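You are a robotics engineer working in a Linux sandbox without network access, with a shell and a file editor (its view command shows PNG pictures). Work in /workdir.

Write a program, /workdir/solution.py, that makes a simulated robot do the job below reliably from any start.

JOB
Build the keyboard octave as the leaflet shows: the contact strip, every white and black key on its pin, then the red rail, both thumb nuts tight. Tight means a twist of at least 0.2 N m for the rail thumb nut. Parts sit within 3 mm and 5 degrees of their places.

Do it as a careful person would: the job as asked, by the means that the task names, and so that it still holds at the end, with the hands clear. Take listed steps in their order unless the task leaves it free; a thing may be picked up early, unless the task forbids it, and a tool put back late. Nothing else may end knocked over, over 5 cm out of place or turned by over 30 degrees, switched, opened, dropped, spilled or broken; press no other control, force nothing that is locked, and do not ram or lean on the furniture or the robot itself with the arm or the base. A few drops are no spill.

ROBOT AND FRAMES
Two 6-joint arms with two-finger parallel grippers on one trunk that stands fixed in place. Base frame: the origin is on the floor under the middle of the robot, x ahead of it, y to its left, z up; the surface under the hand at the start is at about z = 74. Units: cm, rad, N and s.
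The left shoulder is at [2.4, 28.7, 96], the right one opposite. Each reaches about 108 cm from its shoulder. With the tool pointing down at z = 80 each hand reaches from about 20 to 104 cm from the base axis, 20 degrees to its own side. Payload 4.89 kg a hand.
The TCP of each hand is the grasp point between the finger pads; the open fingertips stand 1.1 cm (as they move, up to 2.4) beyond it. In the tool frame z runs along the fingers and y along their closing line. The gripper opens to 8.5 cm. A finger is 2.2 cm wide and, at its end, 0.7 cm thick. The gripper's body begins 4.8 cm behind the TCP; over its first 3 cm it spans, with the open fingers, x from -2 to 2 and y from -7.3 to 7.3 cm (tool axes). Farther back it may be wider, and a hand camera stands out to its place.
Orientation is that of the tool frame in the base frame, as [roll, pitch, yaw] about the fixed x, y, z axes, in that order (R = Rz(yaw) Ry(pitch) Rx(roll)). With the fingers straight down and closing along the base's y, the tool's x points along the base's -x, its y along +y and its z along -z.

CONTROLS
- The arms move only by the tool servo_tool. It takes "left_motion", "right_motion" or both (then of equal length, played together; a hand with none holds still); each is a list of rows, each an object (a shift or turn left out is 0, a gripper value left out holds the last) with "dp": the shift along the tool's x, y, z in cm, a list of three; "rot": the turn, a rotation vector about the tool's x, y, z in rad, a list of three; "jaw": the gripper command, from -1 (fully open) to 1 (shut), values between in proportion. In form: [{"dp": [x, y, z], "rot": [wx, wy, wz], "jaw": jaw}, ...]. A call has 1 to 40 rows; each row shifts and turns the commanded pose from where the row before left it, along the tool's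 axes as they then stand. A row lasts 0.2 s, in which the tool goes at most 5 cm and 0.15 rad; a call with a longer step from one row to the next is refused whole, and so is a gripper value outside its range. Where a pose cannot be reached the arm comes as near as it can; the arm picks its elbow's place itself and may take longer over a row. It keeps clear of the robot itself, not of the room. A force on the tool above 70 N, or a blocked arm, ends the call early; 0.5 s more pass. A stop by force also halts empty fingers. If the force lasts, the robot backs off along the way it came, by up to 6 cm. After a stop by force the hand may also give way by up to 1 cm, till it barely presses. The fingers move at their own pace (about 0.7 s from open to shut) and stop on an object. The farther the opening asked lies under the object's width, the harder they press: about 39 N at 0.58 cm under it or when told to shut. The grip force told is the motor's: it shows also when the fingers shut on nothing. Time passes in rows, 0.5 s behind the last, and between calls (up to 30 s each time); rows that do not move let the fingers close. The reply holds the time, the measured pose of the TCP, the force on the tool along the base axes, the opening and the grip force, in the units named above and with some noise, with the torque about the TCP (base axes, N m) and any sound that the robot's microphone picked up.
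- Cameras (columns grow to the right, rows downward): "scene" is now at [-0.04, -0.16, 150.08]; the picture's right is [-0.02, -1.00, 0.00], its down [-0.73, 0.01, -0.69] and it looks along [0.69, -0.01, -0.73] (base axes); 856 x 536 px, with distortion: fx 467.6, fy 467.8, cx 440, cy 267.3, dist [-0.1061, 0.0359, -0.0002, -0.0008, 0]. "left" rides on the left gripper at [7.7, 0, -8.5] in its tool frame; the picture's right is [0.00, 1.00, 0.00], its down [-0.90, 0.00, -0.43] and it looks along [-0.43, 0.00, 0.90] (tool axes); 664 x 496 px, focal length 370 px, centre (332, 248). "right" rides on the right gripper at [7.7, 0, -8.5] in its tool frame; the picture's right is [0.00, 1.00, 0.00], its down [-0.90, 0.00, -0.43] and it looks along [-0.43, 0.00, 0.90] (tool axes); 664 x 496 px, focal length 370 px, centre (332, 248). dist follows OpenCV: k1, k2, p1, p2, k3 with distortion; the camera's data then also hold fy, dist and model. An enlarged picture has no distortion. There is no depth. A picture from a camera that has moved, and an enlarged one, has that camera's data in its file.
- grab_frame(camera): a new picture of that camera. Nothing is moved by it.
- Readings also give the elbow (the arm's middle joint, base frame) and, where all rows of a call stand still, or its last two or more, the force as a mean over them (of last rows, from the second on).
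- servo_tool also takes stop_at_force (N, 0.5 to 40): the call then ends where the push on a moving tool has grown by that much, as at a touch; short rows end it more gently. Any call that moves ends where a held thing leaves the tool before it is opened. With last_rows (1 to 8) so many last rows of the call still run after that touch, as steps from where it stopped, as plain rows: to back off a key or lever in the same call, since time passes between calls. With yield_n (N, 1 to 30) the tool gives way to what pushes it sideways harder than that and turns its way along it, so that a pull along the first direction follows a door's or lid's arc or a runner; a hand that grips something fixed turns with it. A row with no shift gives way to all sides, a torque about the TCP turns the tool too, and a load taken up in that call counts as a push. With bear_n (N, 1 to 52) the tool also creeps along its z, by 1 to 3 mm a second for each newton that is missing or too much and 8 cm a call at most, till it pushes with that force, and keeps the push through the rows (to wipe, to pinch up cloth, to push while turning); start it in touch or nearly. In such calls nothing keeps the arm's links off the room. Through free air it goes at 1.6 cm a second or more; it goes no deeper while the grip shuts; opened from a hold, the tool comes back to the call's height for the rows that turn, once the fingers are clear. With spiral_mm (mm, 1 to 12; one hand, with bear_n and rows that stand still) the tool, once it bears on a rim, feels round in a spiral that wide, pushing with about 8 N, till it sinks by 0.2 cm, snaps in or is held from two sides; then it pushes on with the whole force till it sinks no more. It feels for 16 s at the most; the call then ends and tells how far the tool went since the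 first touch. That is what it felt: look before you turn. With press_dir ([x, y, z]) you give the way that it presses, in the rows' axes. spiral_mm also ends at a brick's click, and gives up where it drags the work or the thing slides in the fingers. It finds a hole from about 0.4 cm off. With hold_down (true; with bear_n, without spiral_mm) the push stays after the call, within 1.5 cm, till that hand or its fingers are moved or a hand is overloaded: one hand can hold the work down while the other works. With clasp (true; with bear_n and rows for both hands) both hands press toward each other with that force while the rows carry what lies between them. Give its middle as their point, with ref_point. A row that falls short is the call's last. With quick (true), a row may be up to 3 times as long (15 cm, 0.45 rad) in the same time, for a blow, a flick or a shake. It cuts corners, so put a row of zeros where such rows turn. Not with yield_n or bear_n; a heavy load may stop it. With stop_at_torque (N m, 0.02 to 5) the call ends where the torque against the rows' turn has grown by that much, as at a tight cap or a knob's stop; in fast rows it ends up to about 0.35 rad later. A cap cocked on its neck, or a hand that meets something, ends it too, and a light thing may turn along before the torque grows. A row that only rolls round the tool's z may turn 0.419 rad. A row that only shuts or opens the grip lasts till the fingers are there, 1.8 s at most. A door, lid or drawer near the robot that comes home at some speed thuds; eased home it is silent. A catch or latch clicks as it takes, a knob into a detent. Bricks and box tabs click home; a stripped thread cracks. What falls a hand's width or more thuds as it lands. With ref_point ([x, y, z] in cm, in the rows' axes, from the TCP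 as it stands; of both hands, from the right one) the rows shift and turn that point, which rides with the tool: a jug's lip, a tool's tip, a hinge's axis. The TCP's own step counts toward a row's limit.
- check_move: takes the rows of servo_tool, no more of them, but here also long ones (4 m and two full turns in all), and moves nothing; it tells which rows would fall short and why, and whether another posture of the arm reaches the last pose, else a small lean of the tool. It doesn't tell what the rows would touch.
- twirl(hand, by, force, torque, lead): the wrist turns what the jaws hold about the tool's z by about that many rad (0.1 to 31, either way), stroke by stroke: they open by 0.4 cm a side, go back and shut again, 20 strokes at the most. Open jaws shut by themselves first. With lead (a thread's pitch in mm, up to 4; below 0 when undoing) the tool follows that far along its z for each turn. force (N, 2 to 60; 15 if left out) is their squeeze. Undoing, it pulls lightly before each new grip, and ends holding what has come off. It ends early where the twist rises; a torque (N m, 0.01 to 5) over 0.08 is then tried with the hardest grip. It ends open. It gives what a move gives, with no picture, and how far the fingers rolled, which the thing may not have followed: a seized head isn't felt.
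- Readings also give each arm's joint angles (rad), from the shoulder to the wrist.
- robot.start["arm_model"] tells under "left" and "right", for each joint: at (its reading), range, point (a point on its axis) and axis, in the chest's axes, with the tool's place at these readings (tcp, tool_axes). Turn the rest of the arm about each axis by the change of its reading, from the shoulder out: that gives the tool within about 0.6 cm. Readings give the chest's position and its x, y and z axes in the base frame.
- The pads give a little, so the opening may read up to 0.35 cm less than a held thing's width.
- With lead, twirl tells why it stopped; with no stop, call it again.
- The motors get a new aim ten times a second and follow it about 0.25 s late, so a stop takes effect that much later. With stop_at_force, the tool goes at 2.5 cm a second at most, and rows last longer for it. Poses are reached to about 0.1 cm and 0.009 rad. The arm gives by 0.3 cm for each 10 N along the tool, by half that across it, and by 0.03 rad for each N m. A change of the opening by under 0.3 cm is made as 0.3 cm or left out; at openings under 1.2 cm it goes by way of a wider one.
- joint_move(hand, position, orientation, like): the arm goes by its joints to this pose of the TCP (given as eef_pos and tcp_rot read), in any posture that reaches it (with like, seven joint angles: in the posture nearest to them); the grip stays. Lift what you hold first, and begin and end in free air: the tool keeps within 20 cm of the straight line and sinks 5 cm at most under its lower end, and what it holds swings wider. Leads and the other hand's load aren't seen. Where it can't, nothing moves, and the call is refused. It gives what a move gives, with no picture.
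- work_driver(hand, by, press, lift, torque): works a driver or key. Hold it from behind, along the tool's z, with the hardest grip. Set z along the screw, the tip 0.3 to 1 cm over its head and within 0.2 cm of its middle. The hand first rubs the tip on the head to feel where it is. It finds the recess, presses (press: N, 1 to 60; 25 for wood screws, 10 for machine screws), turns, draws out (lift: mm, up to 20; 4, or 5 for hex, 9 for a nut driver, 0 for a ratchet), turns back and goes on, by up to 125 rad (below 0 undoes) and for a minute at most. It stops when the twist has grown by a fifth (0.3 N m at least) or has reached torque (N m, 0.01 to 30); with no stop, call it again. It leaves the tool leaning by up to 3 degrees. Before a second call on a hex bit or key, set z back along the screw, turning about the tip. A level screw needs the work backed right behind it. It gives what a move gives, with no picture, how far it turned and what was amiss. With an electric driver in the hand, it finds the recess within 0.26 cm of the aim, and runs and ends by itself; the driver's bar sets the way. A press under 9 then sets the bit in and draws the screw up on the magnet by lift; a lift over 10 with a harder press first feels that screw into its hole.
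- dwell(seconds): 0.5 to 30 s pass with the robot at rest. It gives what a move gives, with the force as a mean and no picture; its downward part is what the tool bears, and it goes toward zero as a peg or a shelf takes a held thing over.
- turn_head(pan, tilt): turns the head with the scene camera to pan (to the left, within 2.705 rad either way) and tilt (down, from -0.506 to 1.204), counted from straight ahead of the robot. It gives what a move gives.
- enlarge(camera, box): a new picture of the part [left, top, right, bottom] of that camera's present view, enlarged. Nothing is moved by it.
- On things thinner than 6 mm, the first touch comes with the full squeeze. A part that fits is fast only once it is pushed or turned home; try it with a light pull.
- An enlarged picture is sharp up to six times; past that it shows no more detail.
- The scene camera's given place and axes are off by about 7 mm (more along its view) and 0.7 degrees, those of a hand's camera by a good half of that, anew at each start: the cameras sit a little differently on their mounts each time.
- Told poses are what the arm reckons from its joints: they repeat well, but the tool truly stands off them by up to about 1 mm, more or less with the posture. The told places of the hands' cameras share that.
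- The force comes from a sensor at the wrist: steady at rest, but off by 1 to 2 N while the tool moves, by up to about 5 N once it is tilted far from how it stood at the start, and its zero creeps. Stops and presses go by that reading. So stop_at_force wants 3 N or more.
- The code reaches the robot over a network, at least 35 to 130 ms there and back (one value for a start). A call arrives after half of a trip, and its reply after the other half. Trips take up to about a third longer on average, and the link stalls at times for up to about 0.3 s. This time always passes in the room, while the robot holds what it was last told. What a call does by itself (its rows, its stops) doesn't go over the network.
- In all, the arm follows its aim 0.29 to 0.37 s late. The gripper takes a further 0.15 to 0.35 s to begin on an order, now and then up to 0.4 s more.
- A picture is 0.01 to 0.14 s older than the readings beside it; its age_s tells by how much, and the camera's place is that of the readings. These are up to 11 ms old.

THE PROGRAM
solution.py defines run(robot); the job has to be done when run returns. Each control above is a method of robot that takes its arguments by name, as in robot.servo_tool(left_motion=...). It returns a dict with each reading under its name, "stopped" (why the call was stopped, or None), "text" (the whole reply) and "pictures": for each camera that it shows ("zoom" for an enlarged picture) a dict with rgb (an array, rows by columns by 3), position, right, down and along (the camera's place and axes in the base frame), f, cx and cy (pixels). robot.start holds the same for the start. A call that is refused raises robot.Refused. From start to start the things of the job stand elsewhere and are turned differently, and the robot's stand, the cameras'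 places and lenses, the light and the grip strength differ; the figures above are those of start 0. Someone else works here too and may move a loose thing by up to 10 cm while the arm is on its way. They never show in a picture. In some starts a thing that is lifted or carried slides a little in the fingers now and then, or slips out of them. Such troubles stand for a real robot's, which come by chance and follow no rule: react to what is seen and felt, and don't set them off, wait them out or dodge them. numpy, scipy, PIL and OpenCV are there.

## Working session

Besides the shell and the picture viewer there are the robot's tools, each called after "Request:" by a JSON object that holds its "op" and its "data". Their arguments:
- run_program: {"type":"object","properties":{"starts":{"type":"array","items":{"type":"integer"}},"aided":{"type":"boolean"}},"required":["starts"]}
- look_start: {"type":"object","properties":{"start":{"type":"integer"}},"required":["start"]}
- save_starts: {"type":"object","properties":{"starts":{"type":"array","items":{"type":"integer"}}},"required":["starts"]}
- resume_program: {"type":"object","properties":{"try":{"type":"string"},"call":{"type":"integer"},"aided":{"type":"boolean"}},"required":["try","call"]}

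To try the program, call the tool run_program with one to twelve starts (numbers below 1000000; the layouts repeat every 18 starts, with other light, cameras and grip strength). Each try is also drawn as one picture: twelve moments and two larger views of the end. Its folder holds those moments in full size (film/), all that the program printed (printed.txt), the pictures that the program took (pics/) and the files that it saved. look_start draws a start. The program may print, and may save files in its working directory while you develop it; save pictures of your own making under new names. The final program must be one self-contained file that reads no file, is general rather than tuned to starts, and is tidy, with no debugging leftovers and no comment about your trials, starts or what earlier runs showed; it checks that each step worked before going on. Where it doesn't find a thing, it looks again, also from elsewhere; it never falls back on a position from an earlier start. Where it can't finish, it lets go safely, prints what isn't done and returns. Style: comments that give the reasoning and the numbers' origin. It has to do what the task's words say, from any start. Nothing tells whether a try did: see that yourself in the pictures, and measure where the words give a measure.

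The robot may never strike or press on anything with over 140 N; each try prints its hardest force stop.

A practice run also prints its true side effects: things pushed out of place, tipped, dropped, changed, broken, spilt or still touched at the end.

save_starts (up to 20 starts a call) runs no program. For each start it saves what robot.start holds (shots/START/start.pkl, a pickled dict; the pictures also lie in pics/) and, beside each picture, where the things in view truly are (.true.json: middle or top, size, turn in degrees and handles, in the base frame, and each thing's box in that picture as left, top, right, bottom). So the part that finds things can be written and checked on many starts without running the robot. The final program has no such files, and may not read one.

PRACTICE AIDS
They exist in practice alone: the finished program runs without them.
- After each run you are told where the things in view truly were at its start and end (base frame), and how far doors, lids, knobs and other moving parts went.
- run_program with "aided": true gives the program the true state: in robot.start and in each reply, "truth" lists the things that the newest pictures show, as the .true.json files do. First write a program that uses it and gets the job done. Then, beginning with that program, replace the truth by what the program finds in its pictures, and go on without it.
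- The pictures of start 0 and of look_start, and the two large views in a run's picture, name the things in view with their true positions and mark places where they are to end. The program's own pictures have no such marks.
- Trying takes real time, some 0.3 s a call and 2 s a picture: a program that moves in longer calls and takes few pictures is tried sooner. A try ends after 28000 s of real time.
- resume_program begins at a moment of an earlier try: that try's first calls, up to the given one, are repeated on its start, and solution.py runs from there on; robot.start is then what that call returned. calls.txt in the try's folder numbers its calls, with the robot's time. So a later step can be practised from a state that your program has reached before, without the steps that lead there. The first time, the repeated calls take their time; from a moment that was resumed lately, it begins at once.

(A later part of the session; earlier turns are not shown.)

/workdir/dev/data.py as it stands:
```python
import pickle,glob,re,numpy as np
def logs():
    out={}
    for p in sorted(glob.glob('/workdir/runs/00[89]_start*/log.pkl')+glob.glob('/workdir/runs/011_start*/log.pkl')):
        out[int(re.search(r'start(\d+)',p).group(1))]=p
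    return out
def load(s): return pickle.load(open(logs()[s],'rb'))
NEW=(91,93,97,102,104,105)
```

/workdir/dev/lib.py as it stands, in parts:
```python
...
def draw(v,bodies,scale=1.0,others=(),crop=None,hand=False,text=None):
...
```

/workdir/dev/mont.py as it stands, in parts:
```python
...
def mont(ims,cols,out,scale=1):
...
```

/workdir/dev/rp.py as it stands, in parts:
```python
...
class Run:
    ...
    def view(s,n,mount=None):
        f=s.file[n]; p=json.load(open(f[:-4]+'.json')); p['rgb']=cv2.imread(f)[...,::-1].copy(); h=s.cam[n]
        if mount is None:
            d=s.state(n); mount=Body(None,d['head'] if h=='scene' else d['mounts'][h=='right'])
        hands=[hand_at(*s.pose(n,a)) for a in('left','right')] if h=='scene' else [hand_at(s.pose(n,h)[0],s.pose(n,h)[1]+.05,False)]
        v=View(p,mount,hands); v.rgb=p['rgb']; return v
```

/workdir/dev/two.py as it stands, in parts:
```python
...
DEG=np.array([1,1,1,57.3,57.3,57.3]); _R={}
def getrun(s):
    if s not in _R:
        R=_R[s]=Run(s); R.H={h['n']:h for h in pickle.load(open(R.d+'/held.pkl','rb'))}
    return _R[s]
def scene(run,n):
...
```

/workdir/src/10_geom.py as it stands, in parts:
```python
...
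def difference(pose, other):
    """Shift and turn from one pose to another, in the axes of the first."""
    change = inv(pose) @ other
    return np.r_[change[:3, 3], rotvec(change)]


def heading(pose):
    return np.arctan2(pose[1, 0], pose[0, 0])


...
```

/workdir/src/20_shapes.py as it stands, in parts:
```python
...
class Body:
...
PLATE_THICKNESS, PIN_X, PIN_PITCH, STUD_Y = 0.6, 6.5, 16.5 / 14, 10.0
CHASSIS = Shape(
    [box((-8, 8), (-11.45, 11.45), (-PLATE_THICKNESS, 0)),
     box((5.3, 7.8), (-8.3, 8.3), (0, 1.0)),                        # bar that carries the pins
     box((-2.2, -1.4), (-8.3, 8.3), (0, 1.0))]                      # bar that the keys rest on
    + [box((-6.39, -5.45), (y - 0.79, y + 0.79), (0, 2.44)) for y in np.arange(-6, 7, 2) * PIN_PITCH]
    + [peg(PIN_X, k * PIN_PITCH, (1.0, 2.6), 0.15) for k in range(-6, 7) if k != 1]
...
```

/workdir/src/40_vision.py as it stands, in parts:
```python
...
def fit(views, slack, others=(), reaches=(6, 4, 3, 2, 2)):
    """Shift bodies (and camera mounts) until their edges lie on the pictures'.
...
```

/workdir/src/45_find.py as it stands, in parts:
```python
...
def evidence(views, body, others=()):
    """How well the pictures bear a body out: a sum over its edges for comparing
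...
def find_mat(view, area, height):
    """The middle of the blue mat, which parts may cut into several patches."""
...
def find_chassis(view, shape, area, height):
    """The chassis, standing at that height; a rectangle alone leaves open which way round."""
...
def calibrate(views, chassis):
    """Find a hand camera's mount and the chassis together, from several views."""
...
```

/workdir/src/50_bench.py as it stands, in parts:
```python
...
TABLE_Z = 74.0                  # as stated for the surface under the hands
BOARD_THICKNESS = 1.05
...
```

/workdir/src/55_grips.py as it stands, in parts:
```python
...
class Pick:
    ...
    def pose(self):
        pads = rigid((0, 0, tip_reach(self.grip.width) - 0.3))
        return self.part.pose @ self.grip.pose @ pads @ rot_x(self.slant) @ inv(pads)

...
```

```bash
cd /workdir; ls dev runs; cat dev/tail.py dev/lib.py dev/rp.py dev/two.py dev/ed.py dev/build.py; ls runs/016_start8 runs/016_start8/pics | head -60
```

```text
dev:
b_ch.py
b_data.py
b_keys.py
b_pad.py
b_pad2.py
base0.py
build.py
bundle.py
cal.pkl
cal2.pkl
ch.pkl
collect.py
collect2.py
data.py
ed.py
ex1.py
ex2.py
ex3.py
ex4.py
ex_sp.py
h_data.py
h_fit.py
held.pkl
idn.py
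kin0.py
lib.py
meas0.py
meas1.py
meas2.py
meas3.py
meas4.py
meas5.py
mkworld.py
model.py
mont.py
mtools.py
rp.py
samples.pkl
t_board.py
t_c2.py
t_c3.py
t_cal.py
t_col.py
t_find.py
t_g.py
t_g2.py
t_hand.py
t_head.py
t_id.py
t_plan.py
t_smoke.py
t_v.py
t_x.py
tail.py
tkin.py
tmp.py
two.py
worlds.py
zoomat.py

runs:
002_start1
003_start2
004_start2
005_start2
006_start2
007_start2
008_start19
008_start23
008_start32
009_start36
009_start40
009_start44
009_start47
009_start51
009_start56
009_start60
009_start66
009_start75
009_start79
010_start2
011_start102
011_start104
011_start105
011_start91
011_start93
011_start97
012_start0
012_start1
012_start13
012_start5
013_start0
014_start0
014_start1
014_start5
015_start0
016_start14
016_start18
016_start3
016_start37
016_start41
016_start8


# ============================ DEV TAIL ============================
import pickle as _pk, time as _time, os as _os
np.set_printoptions(precision=2,suppress=True,linewidth=150)
_LOG=open('trace.txt','w'); _ST={'n':0,'clock':0,'truth':{}}
def _t(*a): print('[%d %.0f]'%(_ST['n'],_ST['clock']),*a,file=_LOG,flush=True)
class _Proxy:
    def __init__(s,r): s._r=r; s.start=r.start; s.Refused=r.Refused; s.calls=[]
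    def __getattr__(s,name):
        f=getattr(s._r,name)
        def g(**k):
            _ST['n']+=1
            try: r=f(**k)
            except Exception as e: _t('REFUSED',name,e); raise
            _ST['clock']=r.get('clock',_ST['clock'])
            s.calls.append((_ST['n'],name,k,{a:b for a,b in r.items() if a not in('pictures','truth')}))
            if r.get('truth'): _ST['truth']=r['truth']
            if r.get('stopped'):
                h='left' if 'left_motion' in k else 'right'
                _t('   stopped',r['stopped'],r[h+'_eef_pos'],r[h+'_force'])
            if 'heard' in r.get('text','') or 'sound' in r.get('text',''): _t('   SOUND',[l for l in r['text'].splitlines() if 'heard' in l or 'sound' in l])
            return r
        return g
_vi=View.__init__
def _vinit(s,p,m,h=()): _vi(s,p,m,h); s.rgb=p['rgb']; s.n=_ST['n']; _ST['view']=s
View.__init__=_vinit
def _draw(v,bodies,name,others=(),scale=1.5):
    im=cv2.resize((255*(v.rgb/255.)**.75).astype(np.uint8),None,fx=scale,fy=scale,interpolation=cv2.INTER_CUBIC)
    for l in outlines([v],bodies,others):
        off,w=l.offsets(2); ok=(w>0)&(abs(off)<1.2)
        for uv,col in ((l.pixels[ok],(0,255,0)),(l.pixels[~ok],(255,0,0))):
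            for u in uv:
                if abs(u).max()<5000: cv2.circle(im,tuple((((u+.5)*scale-.5)*16).astype(int)),13,col,-1,cv2.LINE_AA,4)
    cv2.imwrite('o%03d_%s.jpg'%(v.n,name),im[...,::-1])
def _gd(pick):
    g=pick.grip.pose; t=carry(g,[0,0,tip_reach(pick.grip.width)])
    return '%s x%.1f z%.2f lean%.2f fl%d sl%.2f pl%.2f w%.2f'%(pick.arm.name[0],t[0],t[2],np.arcsin(g[0,2]),g[0,0]>0,pick.slant,pick.play,pick.grip.width)
def _pd(p): return '%s%s %s h%.0f r%.0f p%.0f'%(p.family.name,p.family.shapes.index(p.shape),p.middle,np.degrees(heading(p.pose)),np.degrees(p.roll),np.degrees(np.arcsin(p.pose[2,0])))
def _wrap(name,before=None,after=None):
    f=getattr(Job,name)
    def g(s,*a,**k):
        c=before(s,*a,**k) if before else None; r=None
        try:
            r=f(s,*a,**k); return r
        except Trouble as e:
            _t('  !',name,e); raise
        finally:
            if after:
                try: after(s,c,r,*a,**k)
                except Exception as e: _t('trace failed',name,repr(e))
    setattr(Job,name,g)
def _near(p):
    T=_ST['truth'] or []
    if not len(T): return ''
    t=min(T,key=lambda t:norm(np.array(t['centre'])-p.middle)); return 'true %s %s yaw%s tilt%s'%(t['name'][:12],t['centre'],t['yaw'],t['tilt'])
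def _a_bench(s,c,r):
    _t('bench',s.bench.chassis.pose[:3,3],'%.3f'%heading(s.bench.chassis.pose),s.bench.mat.pose[:3,3],[difference(np.eye(4),a.mount.pose)*[1,1,1,57,57,57] for a in s.arms])
_wrap('find_bench',None,_a_bench)
def _a_insp(s,c,r,fam,spot):
    new=[p for p in s.bench.loose if p not in c]
    _t('inspect',fam.name,spot[:2,3],'->',[(_pd(p),_near(p)) for p in new])
_wrap('inspect',lambda s,*a:list(s.bench.loose),_a_insp)
_wrap('survey',lambda s,f:_t('survey',f.name),lambda s,c,r,f:_t(' missing',[s.bench.missing(k) for k in STEPS],'mat',s.bench.mat.pose[:3,3]))
_wrap('sweep',lambda s:_t('SWEEP'))
def _b_take(s,pick): _t('take',_pd(pick.part),_gd(pick)); return pick.part.pose
def _a_take(s,c,r,pick):
    _t('  took: refit',difference(c,pick.part.pose)*[1,1,1,57,57,57],'open %.2f'%pick.arm.opening,'off',difference(pick.pose,pick.arm.pose)*[1,1,1,57,57,57],_near(pick.part))
_wrap('take',_b_take,_a_take)
_fif=find_in_fingers
def find_in_fingers(views,part,tool,grip,others):
    _ST['ml']=dict(views=views,before=part.pose,tool=tool,grip=grip.pose,n=_ST['n']); return _fif(views,part,tool,grip,others)
def _a_ml(s,c,r,arm):
    m=_ST.pop('ml'); V=m['views']; W=s.bench.work(); seat,place=_ST['seat']; P=inv(s.bench.chassis.pose)@arm.load.pose; D=[1,1,1,57,57,57]
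    _t('  load',difference(inv(s.grip.pose),arm.held)*D,'ev',np.array([evidence([v],arm.load,[W])[1] for v in V]+[evidence([v],W,[arm.load])[1] for v in V]),'REL',np.r_[P[:3,3]-place[:3,3],rotvec(P@inv(place))]*D,'ch',s.bench.chassis.pose[:2,3],'%.1f'%np.degrees(heading(W.pose)),'open %.2f'%arm.opening,_near(arm.load)[-32:])
    _ST.setdefault('held',[]).append(dict(n=m['n'],before=m['before'],tool=m['tool'],grip=m['grip'],after=arm.load.pose,seat=SEATS.index(seat),place=place,filled=[SEATS.index(x) for x in s.bench.filled],ch0=c,ch=W.pose,arm=arm.name))
_wrap('measure_load',lambda s,arm:s.bench.chassis.pose,_a_ml)
_wrap('insert',lambda s,arm,seat,place:(_t('insert',seat.name,place[:3,3]),_ST.update(seat=(seat,place))))
_wrap('press_home',None,lambda s,c,r,arm,seat,tool:_t('  pressed %.2f'%r))
_wrap('put_down',lambda s,arm,v:_t('put_down',arm.name))
_wrap('turn_over',lambda s,v,a,b,p:_t('turn_over',_gd(a),'|',_gd(b),p[:3,3]))
_wrap('recover',lambda s:_t('recover'))
_wrap('screw_down',lambda s,seat:_t('screw',seat.name))
_wrap('twist',None,lambda s,c,r,arm,axis:_t('  twist %.3f'%r,'open %.2f'%arm.opening,arm.reply[arm.name+'_force']))
_wrap('go'); _wrap('follow_chassis',None,lambda s,c,r,v:_t('  chassis',s.bench.chassis.pose[:2,3]))
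_ns=Job.next_step
def _next(s):
    if s.bench is not None:
        enc=lambda b:(b.pose,)+((STEPS.index(b.family),b.family.shapes.index(b.shape)) if isinstance(b,Part) else ())
        _pk.dump(dict(head=s.head.pose,mounts=[a.mount.pose for a in s.arms],chassis=s.bench.chassis.pose,mat=s.bench.mat.pose,loose=[enc(p) for p in s.bench.loose],
            filled=[SEATS.index(x) for x in s.bench.filled],tight=[SEATS.index(x) for x in s.bench.tight],doubted=[(STEPS.index(f),p) for f,p in s.doubted],model=s.robot.start['arm_model']),open('state%03d.pkl'%_ST['n'],'wb'))
        _t('state saved; filled',len(s.bench.filled))
    return _ns(s)
Job.next_step=_next
RESUME=None
_ji=Job.__init__
def _jinit(s,robot):
    if RESUME:
        d=_pk.loads(RESUME[1]); _ST['n']=RESUME[0]; robot.start=dict(robot.start); robot.start['arm_model']=d['model']
    _ji(s,robot)
    if RESUME:
        s.head.pose=d['head']; s.scene=View(robot.grab_frame(camera='scene')['pictures']['scene'],s.head)
        for a,m in zip(s.arms,d['mounts']): a.mount.pose=m
        s.bench=B=Bench(Body(CHASSIS,d['chassis']),Body(MAT,d['mat']))
        B.loose=[Part(STEPS[f].shapes[k],p,STEPS[f]) for p,f,k in d['loose']]; B.filled=[SEATS[i] for i in d['filled']]; B.tight=[SEATS[i] for i in d['tight']]
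        s.doubted=[(STEPS[f],p) for f,p in d['doubted']]
Job.__init__=_jinit
_run=run
def run(robot):
    P=_Proxy(robot)
    try: _run(P)
    finally:
        _t('END'); _pk.dump(P.calls,open('calls.pkl','wb')); _pk.dump(_ST.get('held'),open('held.pkl','wb'))
import sys,glob,time
sys.path.insert(0,'/workdir/dev')
for f in sorted(glob.glob('/workdir/src/[1-9]*.py')): exec(compile(open(f).read(),f,'exec'))
from data import *
from mont import mont
np.set_printoptions(precision=3,suppress=True,linewidth=150)
def mkview(e,mount=None):
    hands=[hand_at(e['pose'],e['opening'],False)] if e.get('pose') is not None else []
    v=View(e['pic'],mount or Body(None,np.eye(4)),hands); v.rgb=e['pic']['rgb']; return v
def draw(v,bodies,scale=1.0,others=(),crop=None,hand=False,text=None):
    rgb=getattr(v,'rgb',None)
    if rgb is None: rgb=np.clip(np.exp(v.image)-25,0,255)
    im=cv2.resize((255*(rgb/255.)**.75).astype(np.uint8),None,fx=scale,fy=scale,interpolation=cv2.INTER_CUBIC)
    def dots(uv,col):
        for u in uv:
            if abs(u).max()<5000: cv2.circle(im,tuple((((u+.5)*scale-.5)*16).astype(int)),13,col,-1,cv2.LINE_AA,4)
    for l in outlines([v],bodies,others):
        off,w=l.offsets(2); ok=(w>0)&(abs(off)<1.2)
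        dots(l.pixels[ok],(0,255,0)); dots(l.pixels[~ok],(255,0,0))
    if hand:
        for h in v.hands: dots(v.project(carry(h.pose,h.shape.points)),(255,255,0))
    if crop is not None:
        c=((v.project(bodies[0].middle)+.5)*scale).astype(int); im=np.pad(im,((crop,crop),(crop,crop),(0,0)))
        c=np.clip(c,0,np.array(im.shape[1::-1])-2*crop); im=im[c[1]:c[1]+2*crop,c[0]:c[0]+2*crop].copy()
    if text: cv2.putText(im,text,(4,16),0,.5,(255,255,0),1,cv2.LINE_AA)
    return im
def chassis_true(L):
    t=[t for t in L[0]['truth'] if 'strip' in t['name']][0]['centre']
    return np.array([t[0]-4,t[1]-25.5,75.65])
exec(open('/workdir/dev/rp.py').read())
# replay helpers: views of a run by call number
import json,os
class Run:
    def __init__(s,name):
        s.d=d=name if '/' in name else '/workdir/runs/'+name
        s.calls=pickle.load(open(d+'/calls.pkl','rb'))
        files=[f for f in sorted(glob.glob(d+'/pics/*.png'),key=lambda f:int(os.path.basename(f).split('_')[0])) if not os.path.basename(f).startswith('000')]
        shots=[c for c in s.calls if c[1] in('grab_frame','enlarge')]
        files=files[-len(shots):]
        s.file={c[0]:f for c,f in zip(shots,files)}; s.cam={c[0]:c[2]['camera'] for c in shots}
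    def state(s,n=None):
        fs=sorted(glob.glob(s.d+'/state*.pkl'),key=lambda f:int(f.split('state')[-1][:-4])); fs=[f for f in fs if n is None or int(f.split('state')[-1][:-4])<=n] or fs[:1]
        return pickle.load(open(fs[-1],'rb'))
    def bench(s,n=None):
        d=s.state(n); B=Bench(Body(CHASSIS,d['chassis']),Body(MAT,d['mat']))
        B.loose=[Part(STEPS[f].shapes[k],p,STEPS[f]) for p,f,k in d['loose']]; B.filled=[SEATS[i] for i in d['filled']]
        return B
    def reading(s,n): return [c[3] for c in s.calls if c[0]<=n and 'left_eef_pos' in c[3]][-1]
    def pose(s,n,h):
        r=s.reading(n); return rigid(r[h+'_eef_pos'],Rotation.from_euler('xyz',r[h+'_tcp_rot']).as_rotvec()),r[h+'_grip_width']
    def view(s,n,mount=None):
        f=s.file[n]; p=json.load(open(f[:-4]+'.json')); p['rgb']=cv2.imread(f)[...,::-1].copy(); h=s.cam[n]
        if mount is None:
            d=s.state(n); mount=Body(None,d['head'] if h=='scene' else d['mounts'][h=='right'])
        hands=[hand_at(*s.pose(n,a)) for a in('left','right')] if h=='scene' else [hand_at(s.pose(n,h)[0],s.pose(n,h)[1]+.05,False)]
        v=View(p,mount,hands); v.rgb=p['rgb']; return v
exec(open('/workdir/dev/lib.py').read())
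DEG=np.array([1,1,1,57.3,57.3,57.3]); _R={}
def getrun(s):
    if s not in _R:
        R=_R[s]=Run(s); R.H={h['n']:h for h in pickle.load(open(R.d+'/held.pkl','rb'))}
    return _R[s]
def scene(run,n):
    R=getrun(run); h=R.H[n]; seat=SEATS[h['seat']]
    work=Body(built_shape(tuple(SEATS[i] for i in h['filled'])),h['ch0']); part=Part(seat.shape,h['before'],seat.family)
    V=[R.view(n-1),R.view(n)]; ev=[]
    for i,v in enumerate(V):
        seen=Body(work.shape,work.pose); snap([v],seen,level_motions(seen.pose,.6,.6,.02),[part]); fit([v],{seen:(.3,.3,.3,.003,.003,.01)},[part],(4,3,2,2,1.5)); ev.append(evidence([v],seen,[part])[1]); seen=seen.pose
        if i==0: work.pose=rigid((*seen[:2,3],work.pose[2,3]),(0,0,heading(seen)))
        v.mount=Body(None,inv(v.told)@work.pose@inv(seen)@v.pose)
    return h,V,work,part,ev
def sub(p,a,b):
    p='/workdir/src/'+p; s=open(p).read(); assert s.count(a)==1,(p,a,s.count(a)); open(p,'w').write(s.replace(a,b))
def between(p,a,b,new):
    p='/workdir/src/'+p; s=open(p).read(); assert s.count(a)==1,(p,a,s.count(a)); i=s.index(a); j=s.index(b,i) if b else len(s); open(p,'w').write(s[:i]+new+s[j:])
import sys,glob,re
s=''
for f in sorted(glob.glob('/workdir/src/[0-9]*.py')):
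    t=open(f).read().strip('\n')
    s+=t+('\n\n' if '00_' in f else '\n\n\n')
s=s.rstrip('\n')+'\n'
if len(sys.argv)>1:
    s+=open('/workdir/dev/tail.py').read()
    for a in sys.argv[2:]:
        if a.endswith('.pkl'): s+='RESUME=(%d,%r)\n'%(int(re.search(r'state(\d+)',a).group(1)),open(a,'rb').read())
        else: s+=open(a).read()
open('/workdir/solution.py','w').write(s); compile(s,'solution.py','exec'); print(len(s.splitlines()),'lines')
runs/016_start8:
calls.pkl
calls.txt
film
film.png
held.pkl
pics
printed.txt
solution.py
trace.txt

runs/016_start8/pics:
000_left.json
000_left.png
000_right.json
000_right.png
000_scene.json
000_scene.png
002_scene.json
002_scene.png
005_zoom.json
005_zoom.png
009_left.json
009_left.png
011_left.json
011_left.png
013_left.json
013_left.png
016_left.json
016_left.png
018_scene.json
018_scene.png
020_zoom.json
020_zoom.png
023_left.json
023_left.png
025_left.json
025_left.png
027_left.json
027_left.png
030_left.json
030_left.png
032_scene.json
032_scene.png
034_zoom.json
034_zoom.png
037_left.json
037_left.png
039_left.json
039_left.png
041_left.json
041_left.png
044_left.json
044_left.png
046_scene.json
046_scene.png
048_zoom.json
048_zoom.png
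051_left.json
051_left.png
```

```bash
cd /workdir; export OMP_NUM_THREADS=1; cat > dev/t_s8.py <<'E'
exec(open('/workdir/dev/lib.py').read())
R=Run('016_start8'); ns=sorted(R.file)[:6]; print(ns,[R.cam[n] for n in ns])
head=Body(None,np.eye(4)); view=R.view(ns[1],head)
within_reach, top = (45, 115, -62, 62), TABLE_Z + BOARD_THICKNESS
x, y = find_mat(view, within_reach, top)
ch = find_chassis(view, CHASSIS, (x - 17, x + 17, y - 39, y + 39), top + PLATE_THICKNESS)
print(ch.pose[:3,3],heading(ch.pose))
m=Body(None,np.eye(4)); V=[R.view(n,m) for n in ns[2:]]
try: calibrate(V,ch)
except Trouble as e: print(e)
print(ch.pose[:3,3],heading(ch.pose),difference(np.eye(4),m.pose),[evidence([v],ch) for v in V])
mont([draw(v,[ch],1.5,crop=330) for v in V],'/tmp/a.png',2)
E
python dev/t_s8.py; cat dev/mont.py
```

```text
[2, 5, 7, 9, 11, 13] ['scene', 'scene', 'left', 'left', 'left', 'left']
[82.315 -5.328 75.649] 0.007151074537209466
a hand camera's views of the chassis do not agree
[85.365 -5.671 76.312] -0.04124142581996236 [ 0.485  0.651 -1.195  0.016 -0.028  0.033] [(np.float64(305.9801526953221), np.float64(0.47653131228148105)), (np.float64(165.49120223889955), np.float64(0.5080218099918958)), (np.float64(142.26752159440963), np.float64(0.457591331290509)), (np.float64(1219.1925346796068), np.float64(0.9294440977232058))]
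import sys,pickle,numpy as np,cv2
from PIL import Image
def mont(ims,cols,out,scale=1):
    h=max(i.shape[0] for i in ims); w=max(i.shape[1] for i in ims)
    rows=(len(ims)+cols-1)//cols
    M=np.zeros((h*rows,w*cols,3),np.uint8)
    for k,i in enumerate(ims):
        if i.ndim==2: i=np.dstack([i]*3)
        M[k//cols*h:k//cols*h+i.shape[0],k%cols*w:k%cols*w+i.shape[1]]=i
    if scale!=1: M=cv2.resize(M,None,fx=scale,fy=scale,interpolation=cv2.INTER_AREA)
    Image.fromarray(M).save(out)
if __name__=='__main__':
    L=pickle.load(open(sys.argv[1]+'/log.pkl','rb'))
    idx=eval(sys.argv[2]); cols=int(sys.argv[3]); sc=float(sys.argv[4]) if len(sys.argv)>4 else 1
    ims=[]
    for i in idx:
        im=L[i]['pic']['rgb'].copy(); cv2.putText(im,f"{i} {L[i]['tag']}",(5,18),0,0.6,(255,255,0),2); ims.append(im)
    mont(ims,cols,'/workdir/pics/m.png',sc)Traceback (most recent call last):
  File "/workdir/dev/t_s8.py", line 12, in <module>
    mont([draw(v,[ch],1.5,crop=330) for v in V],'/tmp/a.png',2)
    ~~~~^^^^^^^^^^^^^^^^^^^^^^^^^^^^^^^^^^^^^^^^^^^^^^^^^^^^^^^
  File "/workdir/dev/mont.py", line 5, in mont
    rows=(len(ims)+cols-1)//cols
          ~~~~~~~~^~~~~
TypeError: unsupported operand type(s) for +: 'int' and 'str'
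```

```bash
cd /workdir; export OMP_NUM_THREADS=1; sed -i "s#'/tmp/a.png',2)#2,'/tmp/a.png')#" dev/t_s8.py; python dev/t_s8.py; cat dev/t_c3.py
```

```text
[2, 5, 7, 9, 11, 13] ['scene', 'scene', 'left', 'left', 'left', 'left']
[82.315 -5.328 75.649] 0.007151074537209466
a hand camera's views of the chassis do not agree
[85.365 -5.671 76.312] -0.04124142581996236 [ 0.485  0.651 -1.195  0.016 -0.028  0.033] [(np.float64(305.9801526953221), np.float64(0.47653131228148105)), (np.float64(165.49120223889955), np.float64(0.5080218099918958)), (np.float64(142.26752159440963), np.float64(0.457591331290509)), (np.float64(1219.1925346796068), np.float64(0.9294440977232058))]
exec(open('/workdir/dev/lib.py').read())
rng=np.random.default_rng(int(sys.argv[1])); h=sys.argv[2]
sets=[]
R=Run('013_start0'); m=Body(None,np.eye(4)); sets.append((0,[R.view(n,m) for n in ((7,9,11,13) if h=='left' else (16,18,20,22))],np.array([81,-1,75.65])))
def gen():
    yield sets[0]
    for s in logs():
        L=load(s); m=Body(None,np.eye(4)); yield s,[mkview(e,m) for e in L if e['tag']=='calib' and e['hand']==h],chassis_true(L)
for s,V,C in gen():
    a=rng.uniform(0,6.28); ch=Body(CHASSIS,rigid(C+[1.8*np.cos(a),1.8*np.sin(a),0],(0,0,rng.normal()*.012))); t=time.time()
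    try: calibrate(V,ch)
    except Trouble: print('FAIL',end=' ')
    print(s,h[0],len(V),difference(rigid(C),ch.pose)[:3].round(2),(difference(np.eye(4),V[0].mount.pose)*[1,1,1,57,57,57]).round(2),np.round([evidence([v],ch)[1] for v in V],2),round(time.time()-t,1),flush=True)
```

View /tmp/a.png

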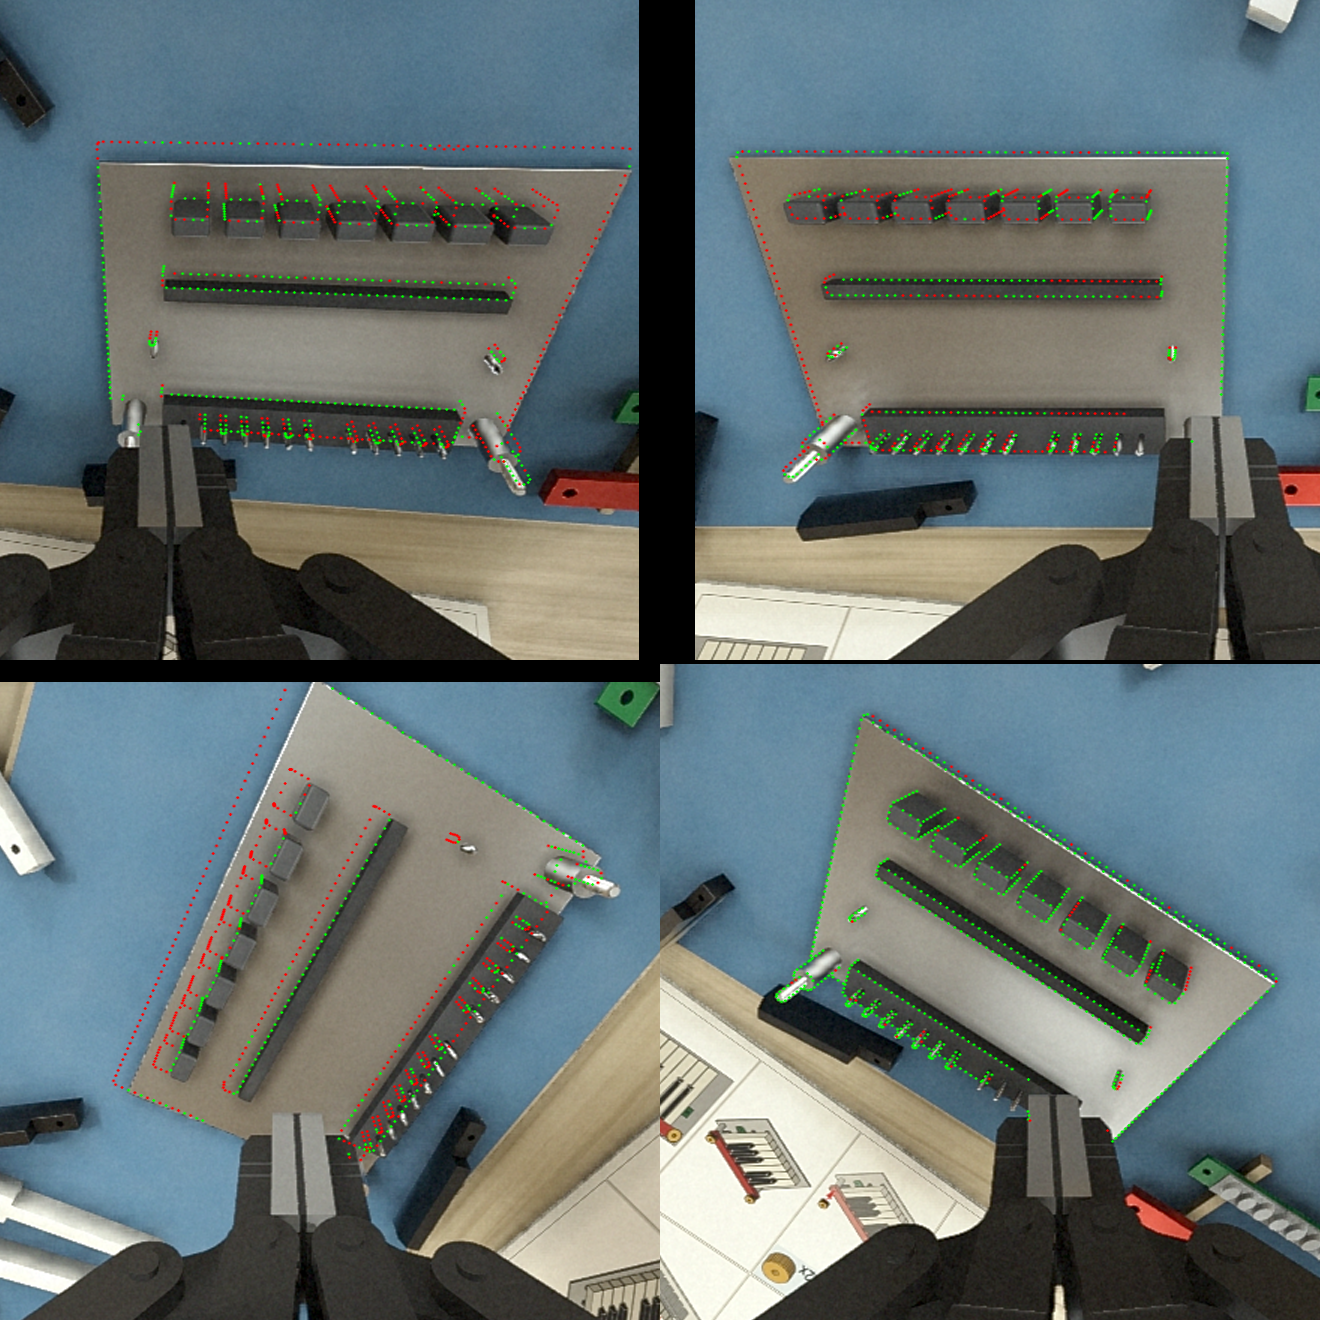

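```bash
cd /workdir; cat dev/ex_sp.py | head -30; grep -n "insert black" runs/016_*/trace.txt | sed 's/runs.016_//' | cut -c1-100; grep -n -A34 "insert black key A" runs/016_start14/trace.txt | sed -E 's/stopped .*(\[[^]]*\] \[[^]]*\])$/stop \1/' | cut -c1-260 | head -70
```

```text
def run(robot):
    import pickle
    robot.start=dict(robot.start); robot.start['arm_model']=pickle.loads(RESUME[1])['model']
    r=robot.dwell(seconds=0.5); robot.start.update({k:v for k,v in r.items() if k!='pictures'})
    name='left' if r['left_finger_force']>r['right_finger_force'] and r['left_grip_width']>.5 or r['right_grip_width']<.5 else 'right'
    a=Arm(robot,name); P=a.pose.copy(); print(name,P[:3,3],a.opening)
    down=(-P[2,:3]).tolist()
    def spiral(off,mm=4,n=9):
        a.move(rigid((*off,0))@P,step=1); t=a.reply['clock']
        a.play([],rest=2,bear_n=n,spiral_mm=mm,press_dir=down)
        print('spiral',off,'->',a.pose[:3,3]-P[:3,3],a.reply[name+'_force'],'%.1fs'%(a.reply['clock']-t),'open %.2f'%a.opening,'|',(a.reply['stopped'] or '')[:200],'|',[l[:200] for l in a.reply['text'].splitlines() if not l.startswith(('left_','right_','clock','chest','head','stopped'))][:2])
        e=a.pose[:3,3]-P[:3,3]; a.move(raised(a.pose,-e[2]),step=.5); return e
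    def push(off,f):
        a.move(rigid((*off,0))@P,step=1)
        s=a.feel(rigid((*off,-1.3))@P,force=f,step=.13)
        print('push',off,f,s,a.pose[:3,3]-P[:3,3],a.reply[name+'_force'])
        a.move(raised(a.pose,P[2,3]-a.pose[2,3]),step=.5)
    robot.grab_frame(camera=name)
    e=spiral((0,0))
    robot.grab_frame(camera=name)
    if e[2]<-.9: P=rigid((e[0],e[1],0))@P
    for off in ((0,0),(.1,0),(-.1,0),(0,.1),(0,-.1),(.17,0),(-.17,0),(0,.17),(0,-.17)): push(off,12)
    robot.grab_frame(camera=name)
    for off in ((.25,0),(0,-.25),(-.3,.2)): spiral(off)
    robot.grab_frame(camera=name)
start14/trace.txt:121:[308 603] insert black key A sharp [ 2.45 -5.89  1.  ]
start14/trace.txt:152:[369 681] insert black key A sharp [ 2.45 -5.89  1.  ]
start14/trace.txt:160:[386 709] insert black key G sharp [ 2.45 -3.54  1.  ]
start14/trace.txt:168:[403 742] insert black key F sharp [ 2.45 -1.18  1.  ]
start14/trace.txt:205:[468 895] insert black key C sharp [2.45 5.89 1.  ]
start18/trace.txt:101:[259 510] insert black key A sharp [ 2.45 -5.89  1.  ]
start18/trace.txt:125:[303 580] insert black key G sharp [ 2.45 -3.54  1.  ]
start18/trace.txt:139:[325 630] insert black key C sharp [2.45 5.89 1.  ]
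start18/trace.txt:150:[350 668] insert black key G sharp [ 2.45 -3.54  1.  ]
start18/trace.txt:167:[388 718] insert black key F sharp [ 2.45 -1.18  1.  ]
start18/trace.txt:175:[405 751] insert black key D sharp [2.45 3.54 1.  ]
start3/trace.txt:110:[299 565] insert black key A sharp [ 2.45 -5.89  1.  ]
start3/trace.txt:118:[316 596] insert black key G sharp [ 2.45 -3.54  1.  ]
start3/trace.txt:126:[333 624] insert black key F sharp [ 2.45 -1.18  1.  ]
start3/trace.txt:172:[418 872] insert black key D sharp [2.45 3.54 1.  ]
start37/trace.txt:103:[261 466] insert black key A sharp [ 2.45 -5.89  1.  ]
start37/trace.txt:120:[300 516] insert black key G sharp [ 2.45 -3.54  1.  ]
start37/trace.txt:151:[362 598] insert black key G sharp [ 2.45 -3.54  1.  ]
start37/trace.txt:168:[401 647] insert black key F sharp [ 2.45 -1.18  1.  ]
start37/trace.txt:179:[425 683] insert black key D sharp [2.45 3.54 1.  ]
start37/trace.txt:196:[458 750] insert black key C sharp [2.45 5.89 1.  ]
start37/trace.txt:227:[521 835] insert black key C sharp [2.45 5.89 1.  ]
start41/trace.txt:89:[232 425] insert black key A sharp [ 2.45 -5.89  1.  ]
start41/trace.txt:106:[270 475] insert black key G sharp [ 2.45 -3.54  1.  ]
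start41/trace.txt:129:[317 560] insert black key F sharp [ 2.45 -1.18  1.  ]
start41/trace.txt:155:[371 642] insert black key D sharp [2.45 3.54 1.  ]
start41/trace.txt:171:[398 701] insert black key D sharp [2.45 3.54 1.  ]
start41/trace.txt:188:[431 771] insert black key C sharp [2.45 5.89 1.  ]
121:[308 603] insert black key A sharp [ 2.45 -5.89  1.  ]
122-[311 607]   load [-0.    0.12 -0.01 -0.06 -0.23 -0.  ] ev [0.84 0.88 0.99 0.63] REL [-0.06  0.07  3.81  0.21 -0.34  0.02] ch [85.94 -0.94] 0.1 open 1.08 88.4, -6.9, 82.0] yaw-90.0 tilt3
123-[313 612]    stop [88.53, -6.9, 82.89] [-0.9, 0.1, 1.7]
124-[315 612]   load [-0.02  0.08  0.01 -0.2  -0.02 -0.31] ev [0.87 1.   0.98 0.67] REL [ 0.11 -0.02  1.74 -0.41  0.2  -0.24] ch [85.94 -0.92] 0.0 open 1.08 88.6, -7.0, 80.0] yaw-90.0 tilt4
125-[318 613]   load [ 0.01  0.06  0.05 -0.12 -0.6  -0.23] ev [0.9  0.89 0.98 0.65] REL [ 0.01 -0.06  2.52 -0.32 -0.2  -0.17] ch [85.95 -0.94] 0.0 open 1.08 88.4, -7.0, 80.7] yaw-90.0 tilt3
126-[320 618]    stop [88.53, -6.88, 82.9] [-0.6, 0.1, 1.7]
127-[322 618]   load [ 0.01  0.06 -0.04 -0.13 -0.36 -0.39] ev [0.84 0.86 0.99 0.69] REL [ 0.12  0.05  1.7   0.19 -0.19 -0.33] ch [85.95 -0.95] 0.0 open 1.08 88.5, -6.9, 80.0] yaw-90.0 tilt3
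128-[325 620]   load [ 0.03  0.06 -0.06 -0.13 -0.35 -0.29] ev [0.78 0.93 0.99 0.64] REL [ 0.09 -0.01  2.51  0.19  0.05 -0.24] ch [85.92 -0.96] 0.0 open 1.08 88.5, -7.0, 80.8] yaw-90.0 tilt3
129-[327 624]    stop [88.35, -6.83, 82.83] [-0.5, 0.3, 1.2]
130-[329 624]   load [ 0.04  0.06 -0.08 -0.18 -0.88 -0.42] ev [0.78 0.84 0.98 0.67] REL [-0.03  0.1   1.6   0.14 -0.37  0.16] ch [85.93 -0.95] 0.0 open 1.08 88.3, -6.9, 79.9] yaw-89.0 tilt3
131-[332 626]   load [ 0.03  0.1  -0.   -0.28 -0.27 -0.19] ev [0.78 0.89 1.   0.69] REL [-0.04  0.11  2.61  0.04  0.13  0.36] ch [85.93 -0.93] 0.0 open 1.08 88.3, -6.9, 80.8] yaw-89.0 tilt3
132-[334 631]    stop [88.38, -7.0, 82.88] [-0.8, 0.5, 0.8]
133-[336 631]   load [-0.21  0.09  0.16 -0.13 -0.87 -0.17] ev [0.82 0.9  0.99 0.7 ] REL [-0.19 -0.05  1.88  0.19 -0.98 -0.08] ch [85.92 -0.94] -0.0 open 1.08 88.4, -7.0, 79.9] yaw-90.0 tilt3
134-[339 632]   load [ 0.13  0.08 -0.17 -0.07 -0.99 -0.21] ev [0.81 0.87 0.98 0.64] REL [ 0.13 -0.05  2.36  0.25 -0.59 -0.08] ch [85.93 -0.95] 0.0 open 1.08 88.4, -7.0, 80.7] yaw-90.0 tilt3
135-[341 637]    stop [88.59, -6.89, 82.93] [-0.7, 0.2, 1.9]
136-[343 637]   load [-0.01  0.1  -0.02  0.17 -0.25 -0.51] ev [0.8  0.97 0.98 0.66] REL [ 0.15  0.02  1.76 -0.04  0.32 -0.43] ch [85.94 -0.94] 0.0 open 1.08 88.6, -6.9, 80.0] yaw-90.0 tilt3
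137-[346 639]   load [ 0.01  0.11  0.01 -0.05 -0.22 -0.15] ev [0.81 0.93 0.98 0.68] REL [ 0.05 -0.03  2.57 -0.26  0.46 -0.07] ch [85.93 -0.92] 0.0 open 1.08 88.5, -7.0, 80.8] yaw-90.0 tilt3
138-[348 643]    stop [88.26, -6.91, 82.88] [-0.9, 0.1, 1.3]
139-[350 643]   load [ 0.05  0.1  -0.08  0.   -0.85 -0.36] ev [0.82 0.88 0.99 0.65] REL [-0.09  0.04  1.65  0.32 -0.68  0.19] ch [85.93 -0.93] 0.0 open 1.08 88.3, -6.9, 79.9] yaw-89.0 tilt2
140-[351 645]   ! insert the black key A sharp does not go onto its pins
141-[351 645] recover
142-[356 654]   chassis [85.93 -0.93]
143-[356 654] put_down right
144-[358 664]    stop [74.01, -15.02, 79.62] [-0.7, 0.3, 1.3]
145-[360 666] state saved; filled 8
146-[360 666] survey black key
147-[364 670] inspect black key [ 73.99 -14.94] -> [('black key0 [ 73.87 -14.99  76.43] h1 r0 p-0', 'true loose black  [74.0, -15.0, 76.5] yaw-89.0 tilt0')]
148-[364 670]  missing [0, 0, 0, 0, 0] mat [83.92 -0.98 74.98]
149-[364 670] state saved; filled 8
150-[364 670] take black key0 [ 73.87 -14.99  76.43] h1 r0 p-0 r x-0.0 z2.15 lean0.00 fl0 sl0.00 pl0.60 w1.10
151-[368 679]   took: refit [ 0.01  0.02  0.   -0.02  0.   -0.17] open 1.08 off [ 0.01 -0.03  0.03  0.3  -0.   -0.16] true loose black  [74.0, -15.0, 76.6] yaw-89.0 tilt1
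152:[369 681] insert black key A sharp [ 2.45 -5.89  1.  ]
153-[372 683]   load [ 0.06  0.09  0.02  0.12 -0.37 -0.45] ev [0.82 0.91 0.99 0.65] REL [ 0.08  0.08  3.82  0.16 -0.66 -0.39] ch [85.93 -0.94] 0.0 open 1.08 88.5, -6.9, 82.0] yaw-90.0 tilt1
154-[376 690]   load [ 0.09  0.05 -0.07 -0.04 -0.52 -0.2 ] ev [0.9  0.85 0.99 0.7 ] REL [ 0.03  0.02 -0.07 -0.07 -0.    0.37] ch [85.94 -0.94] 0.0 open 1.08 88.4, -6.9, 78.2] yaw-89.0 tilt1
155-[380 697]    stop [88.34, -6.92, 82.03] [-0.7, 0.5, 1.3]
156-[381 698]   pressed 0.15
157-[381 698] state saved; filled 9
158-[381 698] take black key0 [ 91.34 -30.41  76.46] h-112 r0 p0 r x-0.0 z2.15 lean0.00 fl0 sl0.00 pl0.60 w1.10
159-[385 708]   took: refit [ 0.06 -0.03 -0.   -0.04  0.12 -0.05] open 1.08 off [-0.02  0.07  0.01 -0.01 -0.24 -0.1 ] true loose black  [91.4, -30.5, 76.6] yaw158.0 tilt2
160-[386 709] insert black key G sharp [ 2.45 -3.54  1.  ]
161-[389 714]   load [-0.09  0.05 -0.06 -0.04 -0.2  -0.25] ev [0.84 0.92 0.99 0.64] REL [ 0.    0.1   3.77  0.34 -0.43 -0.52] ch [85.93 -0.96] 0.1 open 1.08 88.4, -4.4, 82.0] yaw-90.0 tilt2
162-[393 720]   load [-0.08  0.05 -0.06  0.03 -0.14 -0.28] ev [0.69 1.   0.98 0.66] REL [-0.04 -0.05  0.15 -0.06 -0.26 -0.06] ch [85.94 -0.95] 0.1 open 1.08 88.4, -4.6, 78.4] yaw-90.0 tilt1
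163-[397 728]    stop [88.53, -4.55, 82.0] [-0.4, 0.7, 1.6]
164-[398 729]   pressed 0.12
165-[398 729] state saved; filled 10
166-[398 729] take black key0 [ 89.13 -43.76  75.38] h-152 r0 p-0 r x-1.6 z2.15 lean0.00 fl0 sl0.00 pl0.60 w1.10
167-[402 740]   took: refit [ 0.   -0.01 -0.   -0.05  0.04 -0.16] open 1.08 off [ 0.03  0.    0.03 -0.08  0.36  0.24] true loose black  [89.2, -43.7, 75.5] yaw118.0 tilt0
168-[403 742] insert black key F sharp [ 2.45 -1.18  1.  ]
169-[406 748]   load [-0.05  0.06 -0.04 -0.27 -0.01  0.11] ev [0.95 1.   0.97 0.71] REL [-0.11  0.05  3.75 -0.59  0.11  0.05] ch [85.93 -0.95] 0.1 open 1.08 88.3, -2.1, 82.0] yaw-90.0 tilt0
170-[410 755]   load [ 0.01  0.05 -0.09 -0.07 -0.05 -0.35] ev [0.86 0.22 0.93 0.75] REL [ 0.04  0.01  0.26  0.42  0.06 -0.48] ch [85.94 -0.94] 0.1 open 1.08 88.4, -2.2, 78.5] yaw-90.0 tilt0
171-[414 762]    stop [86.79, -2.2, 81.99] [-0.8, 0.2, 1.7]
172-[415 764]   pressed 0.12
173-[415 764] state saved; filled 11
174-[417 768] take black key0 [103.15  -9.01  74.51] h83 r90 p0 r x-1.3 z3.72 lean-0.00 fl0 sl0.00 pl0.60 w7.55
175-[421 783]   took: refit [-0.01 -0.   -0.07  0.04 -0.42 -0.02] open 7.24 off [ 0.22  0.08 -0.04  0.01 -0.02 -0.32] true loose black  [103.3, -9.3, 74.6] yaw118.0 tilt91
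176-[422 784]    stop [104.18, -10.53, 78.97] [-1.8, -0.4, 1.6]
177-[422 784] recover
178-[427 793]   chassis [85.94 -0.94]
179-[427 793] state saved; filled 11
180-[427 793] survey black key
181-[431 801] inspect black key [103.06  -9.1 ] -> [('black key0 [103.52 -10.67  74.48] h79 r90 p-0', 'true loose black  [103.7, -10.8, 74.6] yaw143.0 tilt90')]
182-[431 801]  missing [0, 0, 0, 0, 0] mat [83.92 -0.98 74.98]
183-[431 801] state saved; filled 11
184-[433 809] take black key0 [103.52 -10.67  74.48] h79 r90 p-0 r x-1.3 z3.72 lean-0.00 fl0 sl0.00 pl0.60 w7.55
185-[437 823]   took: refit [ 0.01 -0.    0.06  0.02  0.75  0.02] open 7.17 off [ 0.19 -0.   -0.17 -0.19  0.25 -0.35] true loose black  [103.6, -10.9, 74.6] yaw122.0 tilt91
186-[438 824]    stop [104.63, -12.24, 78.6] [-1.6, -0.3, 1.2]
```

```bash
cd /workdir; export OMP_NUM_THREADS=1; cat > dev/t_roll.py <<'E'
exec(open('/workdir/dev/two.py').read())
ims=[]
for n in (311,318,325,372):
    h,V,work,part,ev=scene('016_start14',n); part.pose=h['after']
    for it in range(2):
        fit(V,{part:[.3,.3,.3,.06,.03,.02]},[work],(3,2,2,1.5))
    print(n,difference(h['after'],part.pose)*DEG,[evidence([v],part,[work]) for v in V])
    if n in(311,372):
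        ims+=[draw(V[0],[part],2.5,[work],crop=300),draw(V[1],[part],2.5,[work],crop=300)]
mont(ims,2,'/tmp/a.png')
R=getrun('016_start14')
for c in R.calls:
    if c[0] in (312,313,319,320,326,327,333,334,340,341,347,348): r=c[3]; print(c[0],r['right_eef_pos'],r['right_tcp_rot'],r['right_force'],r['right_ft_torque'])
E
python dev/t_roll.py; grep -h "  load" runs/016_start{14,18,37,41,3}/trace.txt | grep -o "open 1.0.*" | awk '{print $2,$NF}' | sort | uniq -c
```

```text
311 [ 0.001 -0.004 -0.001 -0.11  -0.007  0.006] [(np.float64(269.2075029766334), np.float64(0.8318951726112528)), (np.float64(136.16253901388063), np.float64(0.8779922353949776))]
318 [ 0.003 -0.012 -0.015 -0.203  0.058 -0.162] [(np.float64(250.07172686824495), np.float64(0.8397803599824685)), (np.float64(120.01085321500426), np.float64(1.0))]
325 [ 0.004 -0.013 -0.002 -0.224 -0.02  -0.12 ] [(np.float64(241.5132053491669), np.float64(0.7754227761663994)), (np.float64(131.4420160305225), np.float64(0.9286585383612566))]
372 [ 0.001  0.004 -0.001  0.21  -0.002 -0.163] [(np.float64(266.82137891245026), np.float64(0.7882498387983325)), (np.float64(140.66017097875934), np.float64(0.9390135605942861))]
312 [88.4, -6.98, 83.39] [-3.138, -0.007, -3.14] [-0.8, 0.4, 0.3] [-0.06, -0.11, 0.01]
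313 [88.53, -6.9, 82.89] [-3.138, -0.004, -3.14] [-0.9, 0.1, 1.7] [-0.05, -0.19, 0.0]
319 [88.41, -6.97, 83.39] [3.136, -0.007, -3.14] [-0.9, 0.1, 0.2] [-0.03, -0.12, -0.01]
320 [88.53, -6.88, 82.9] [3.136, -0.003, -3.14] [-0.6, 0.1, 1.7] [-0.06, -0.17, 0.0]
326 [88.34, -6.85, 83.43] [3.136, -0.007, -3.131] [-0.5, 0.2, 0.0] [-0.02, -0.07, 0.0]
327 [88.35, -6.83, 82.83] [3.136, -0.009, -3.131] [-0.5, 0.3, 1.2] [-0.03, -0.06, 0.01]
333 [88.35, -7.05, 83.36] [-3.138, -0.007, -3.14] [-1.1, 0.6, 0.1] [-0.09, -0.13, 0.0]
334 [88.38, -7.0, 82.88] [3.136, 0.002, -3.14] [-0.8, 0.5, 0.8] [-0.11, -0.17, -0.01]
340 [88.41, -6.98, 83.47] [-3.138, -0.016, -3.14] [-0.7, 0.1, -0.3] [-0.03, -0.09, 0.0]
341 [88.59, -6.89, 82.93] [-3.138, -0.01, -3.14] [-0.7, 0.2, 1.9] [-0.07, -0.23, 0.0]
347 [88.27, -6.95, 83.36] [3.136, -0.012, -3.14] [-0.8, 0.5, 0.0] [-0.08, -0.09, 0.0]
348 [88.26, -6.91, 82.88] [3.136, -0.003, -3.131] [-0.9, 0.1, 1.3] [-0.02, -0.15, 0.01]
      4 1.07 tilt0
      5 1.07 tilt1
      7 1.07 tilt2
     26 1.07 tilt3
     14 1.07 tilt4
      1 1.07 tilt5
     16 1.08 tilt0
     35 1.08 tilt1
     29 1.08 tilt2
     25 1.08 tilt3
     10 1.08 tilt4
```

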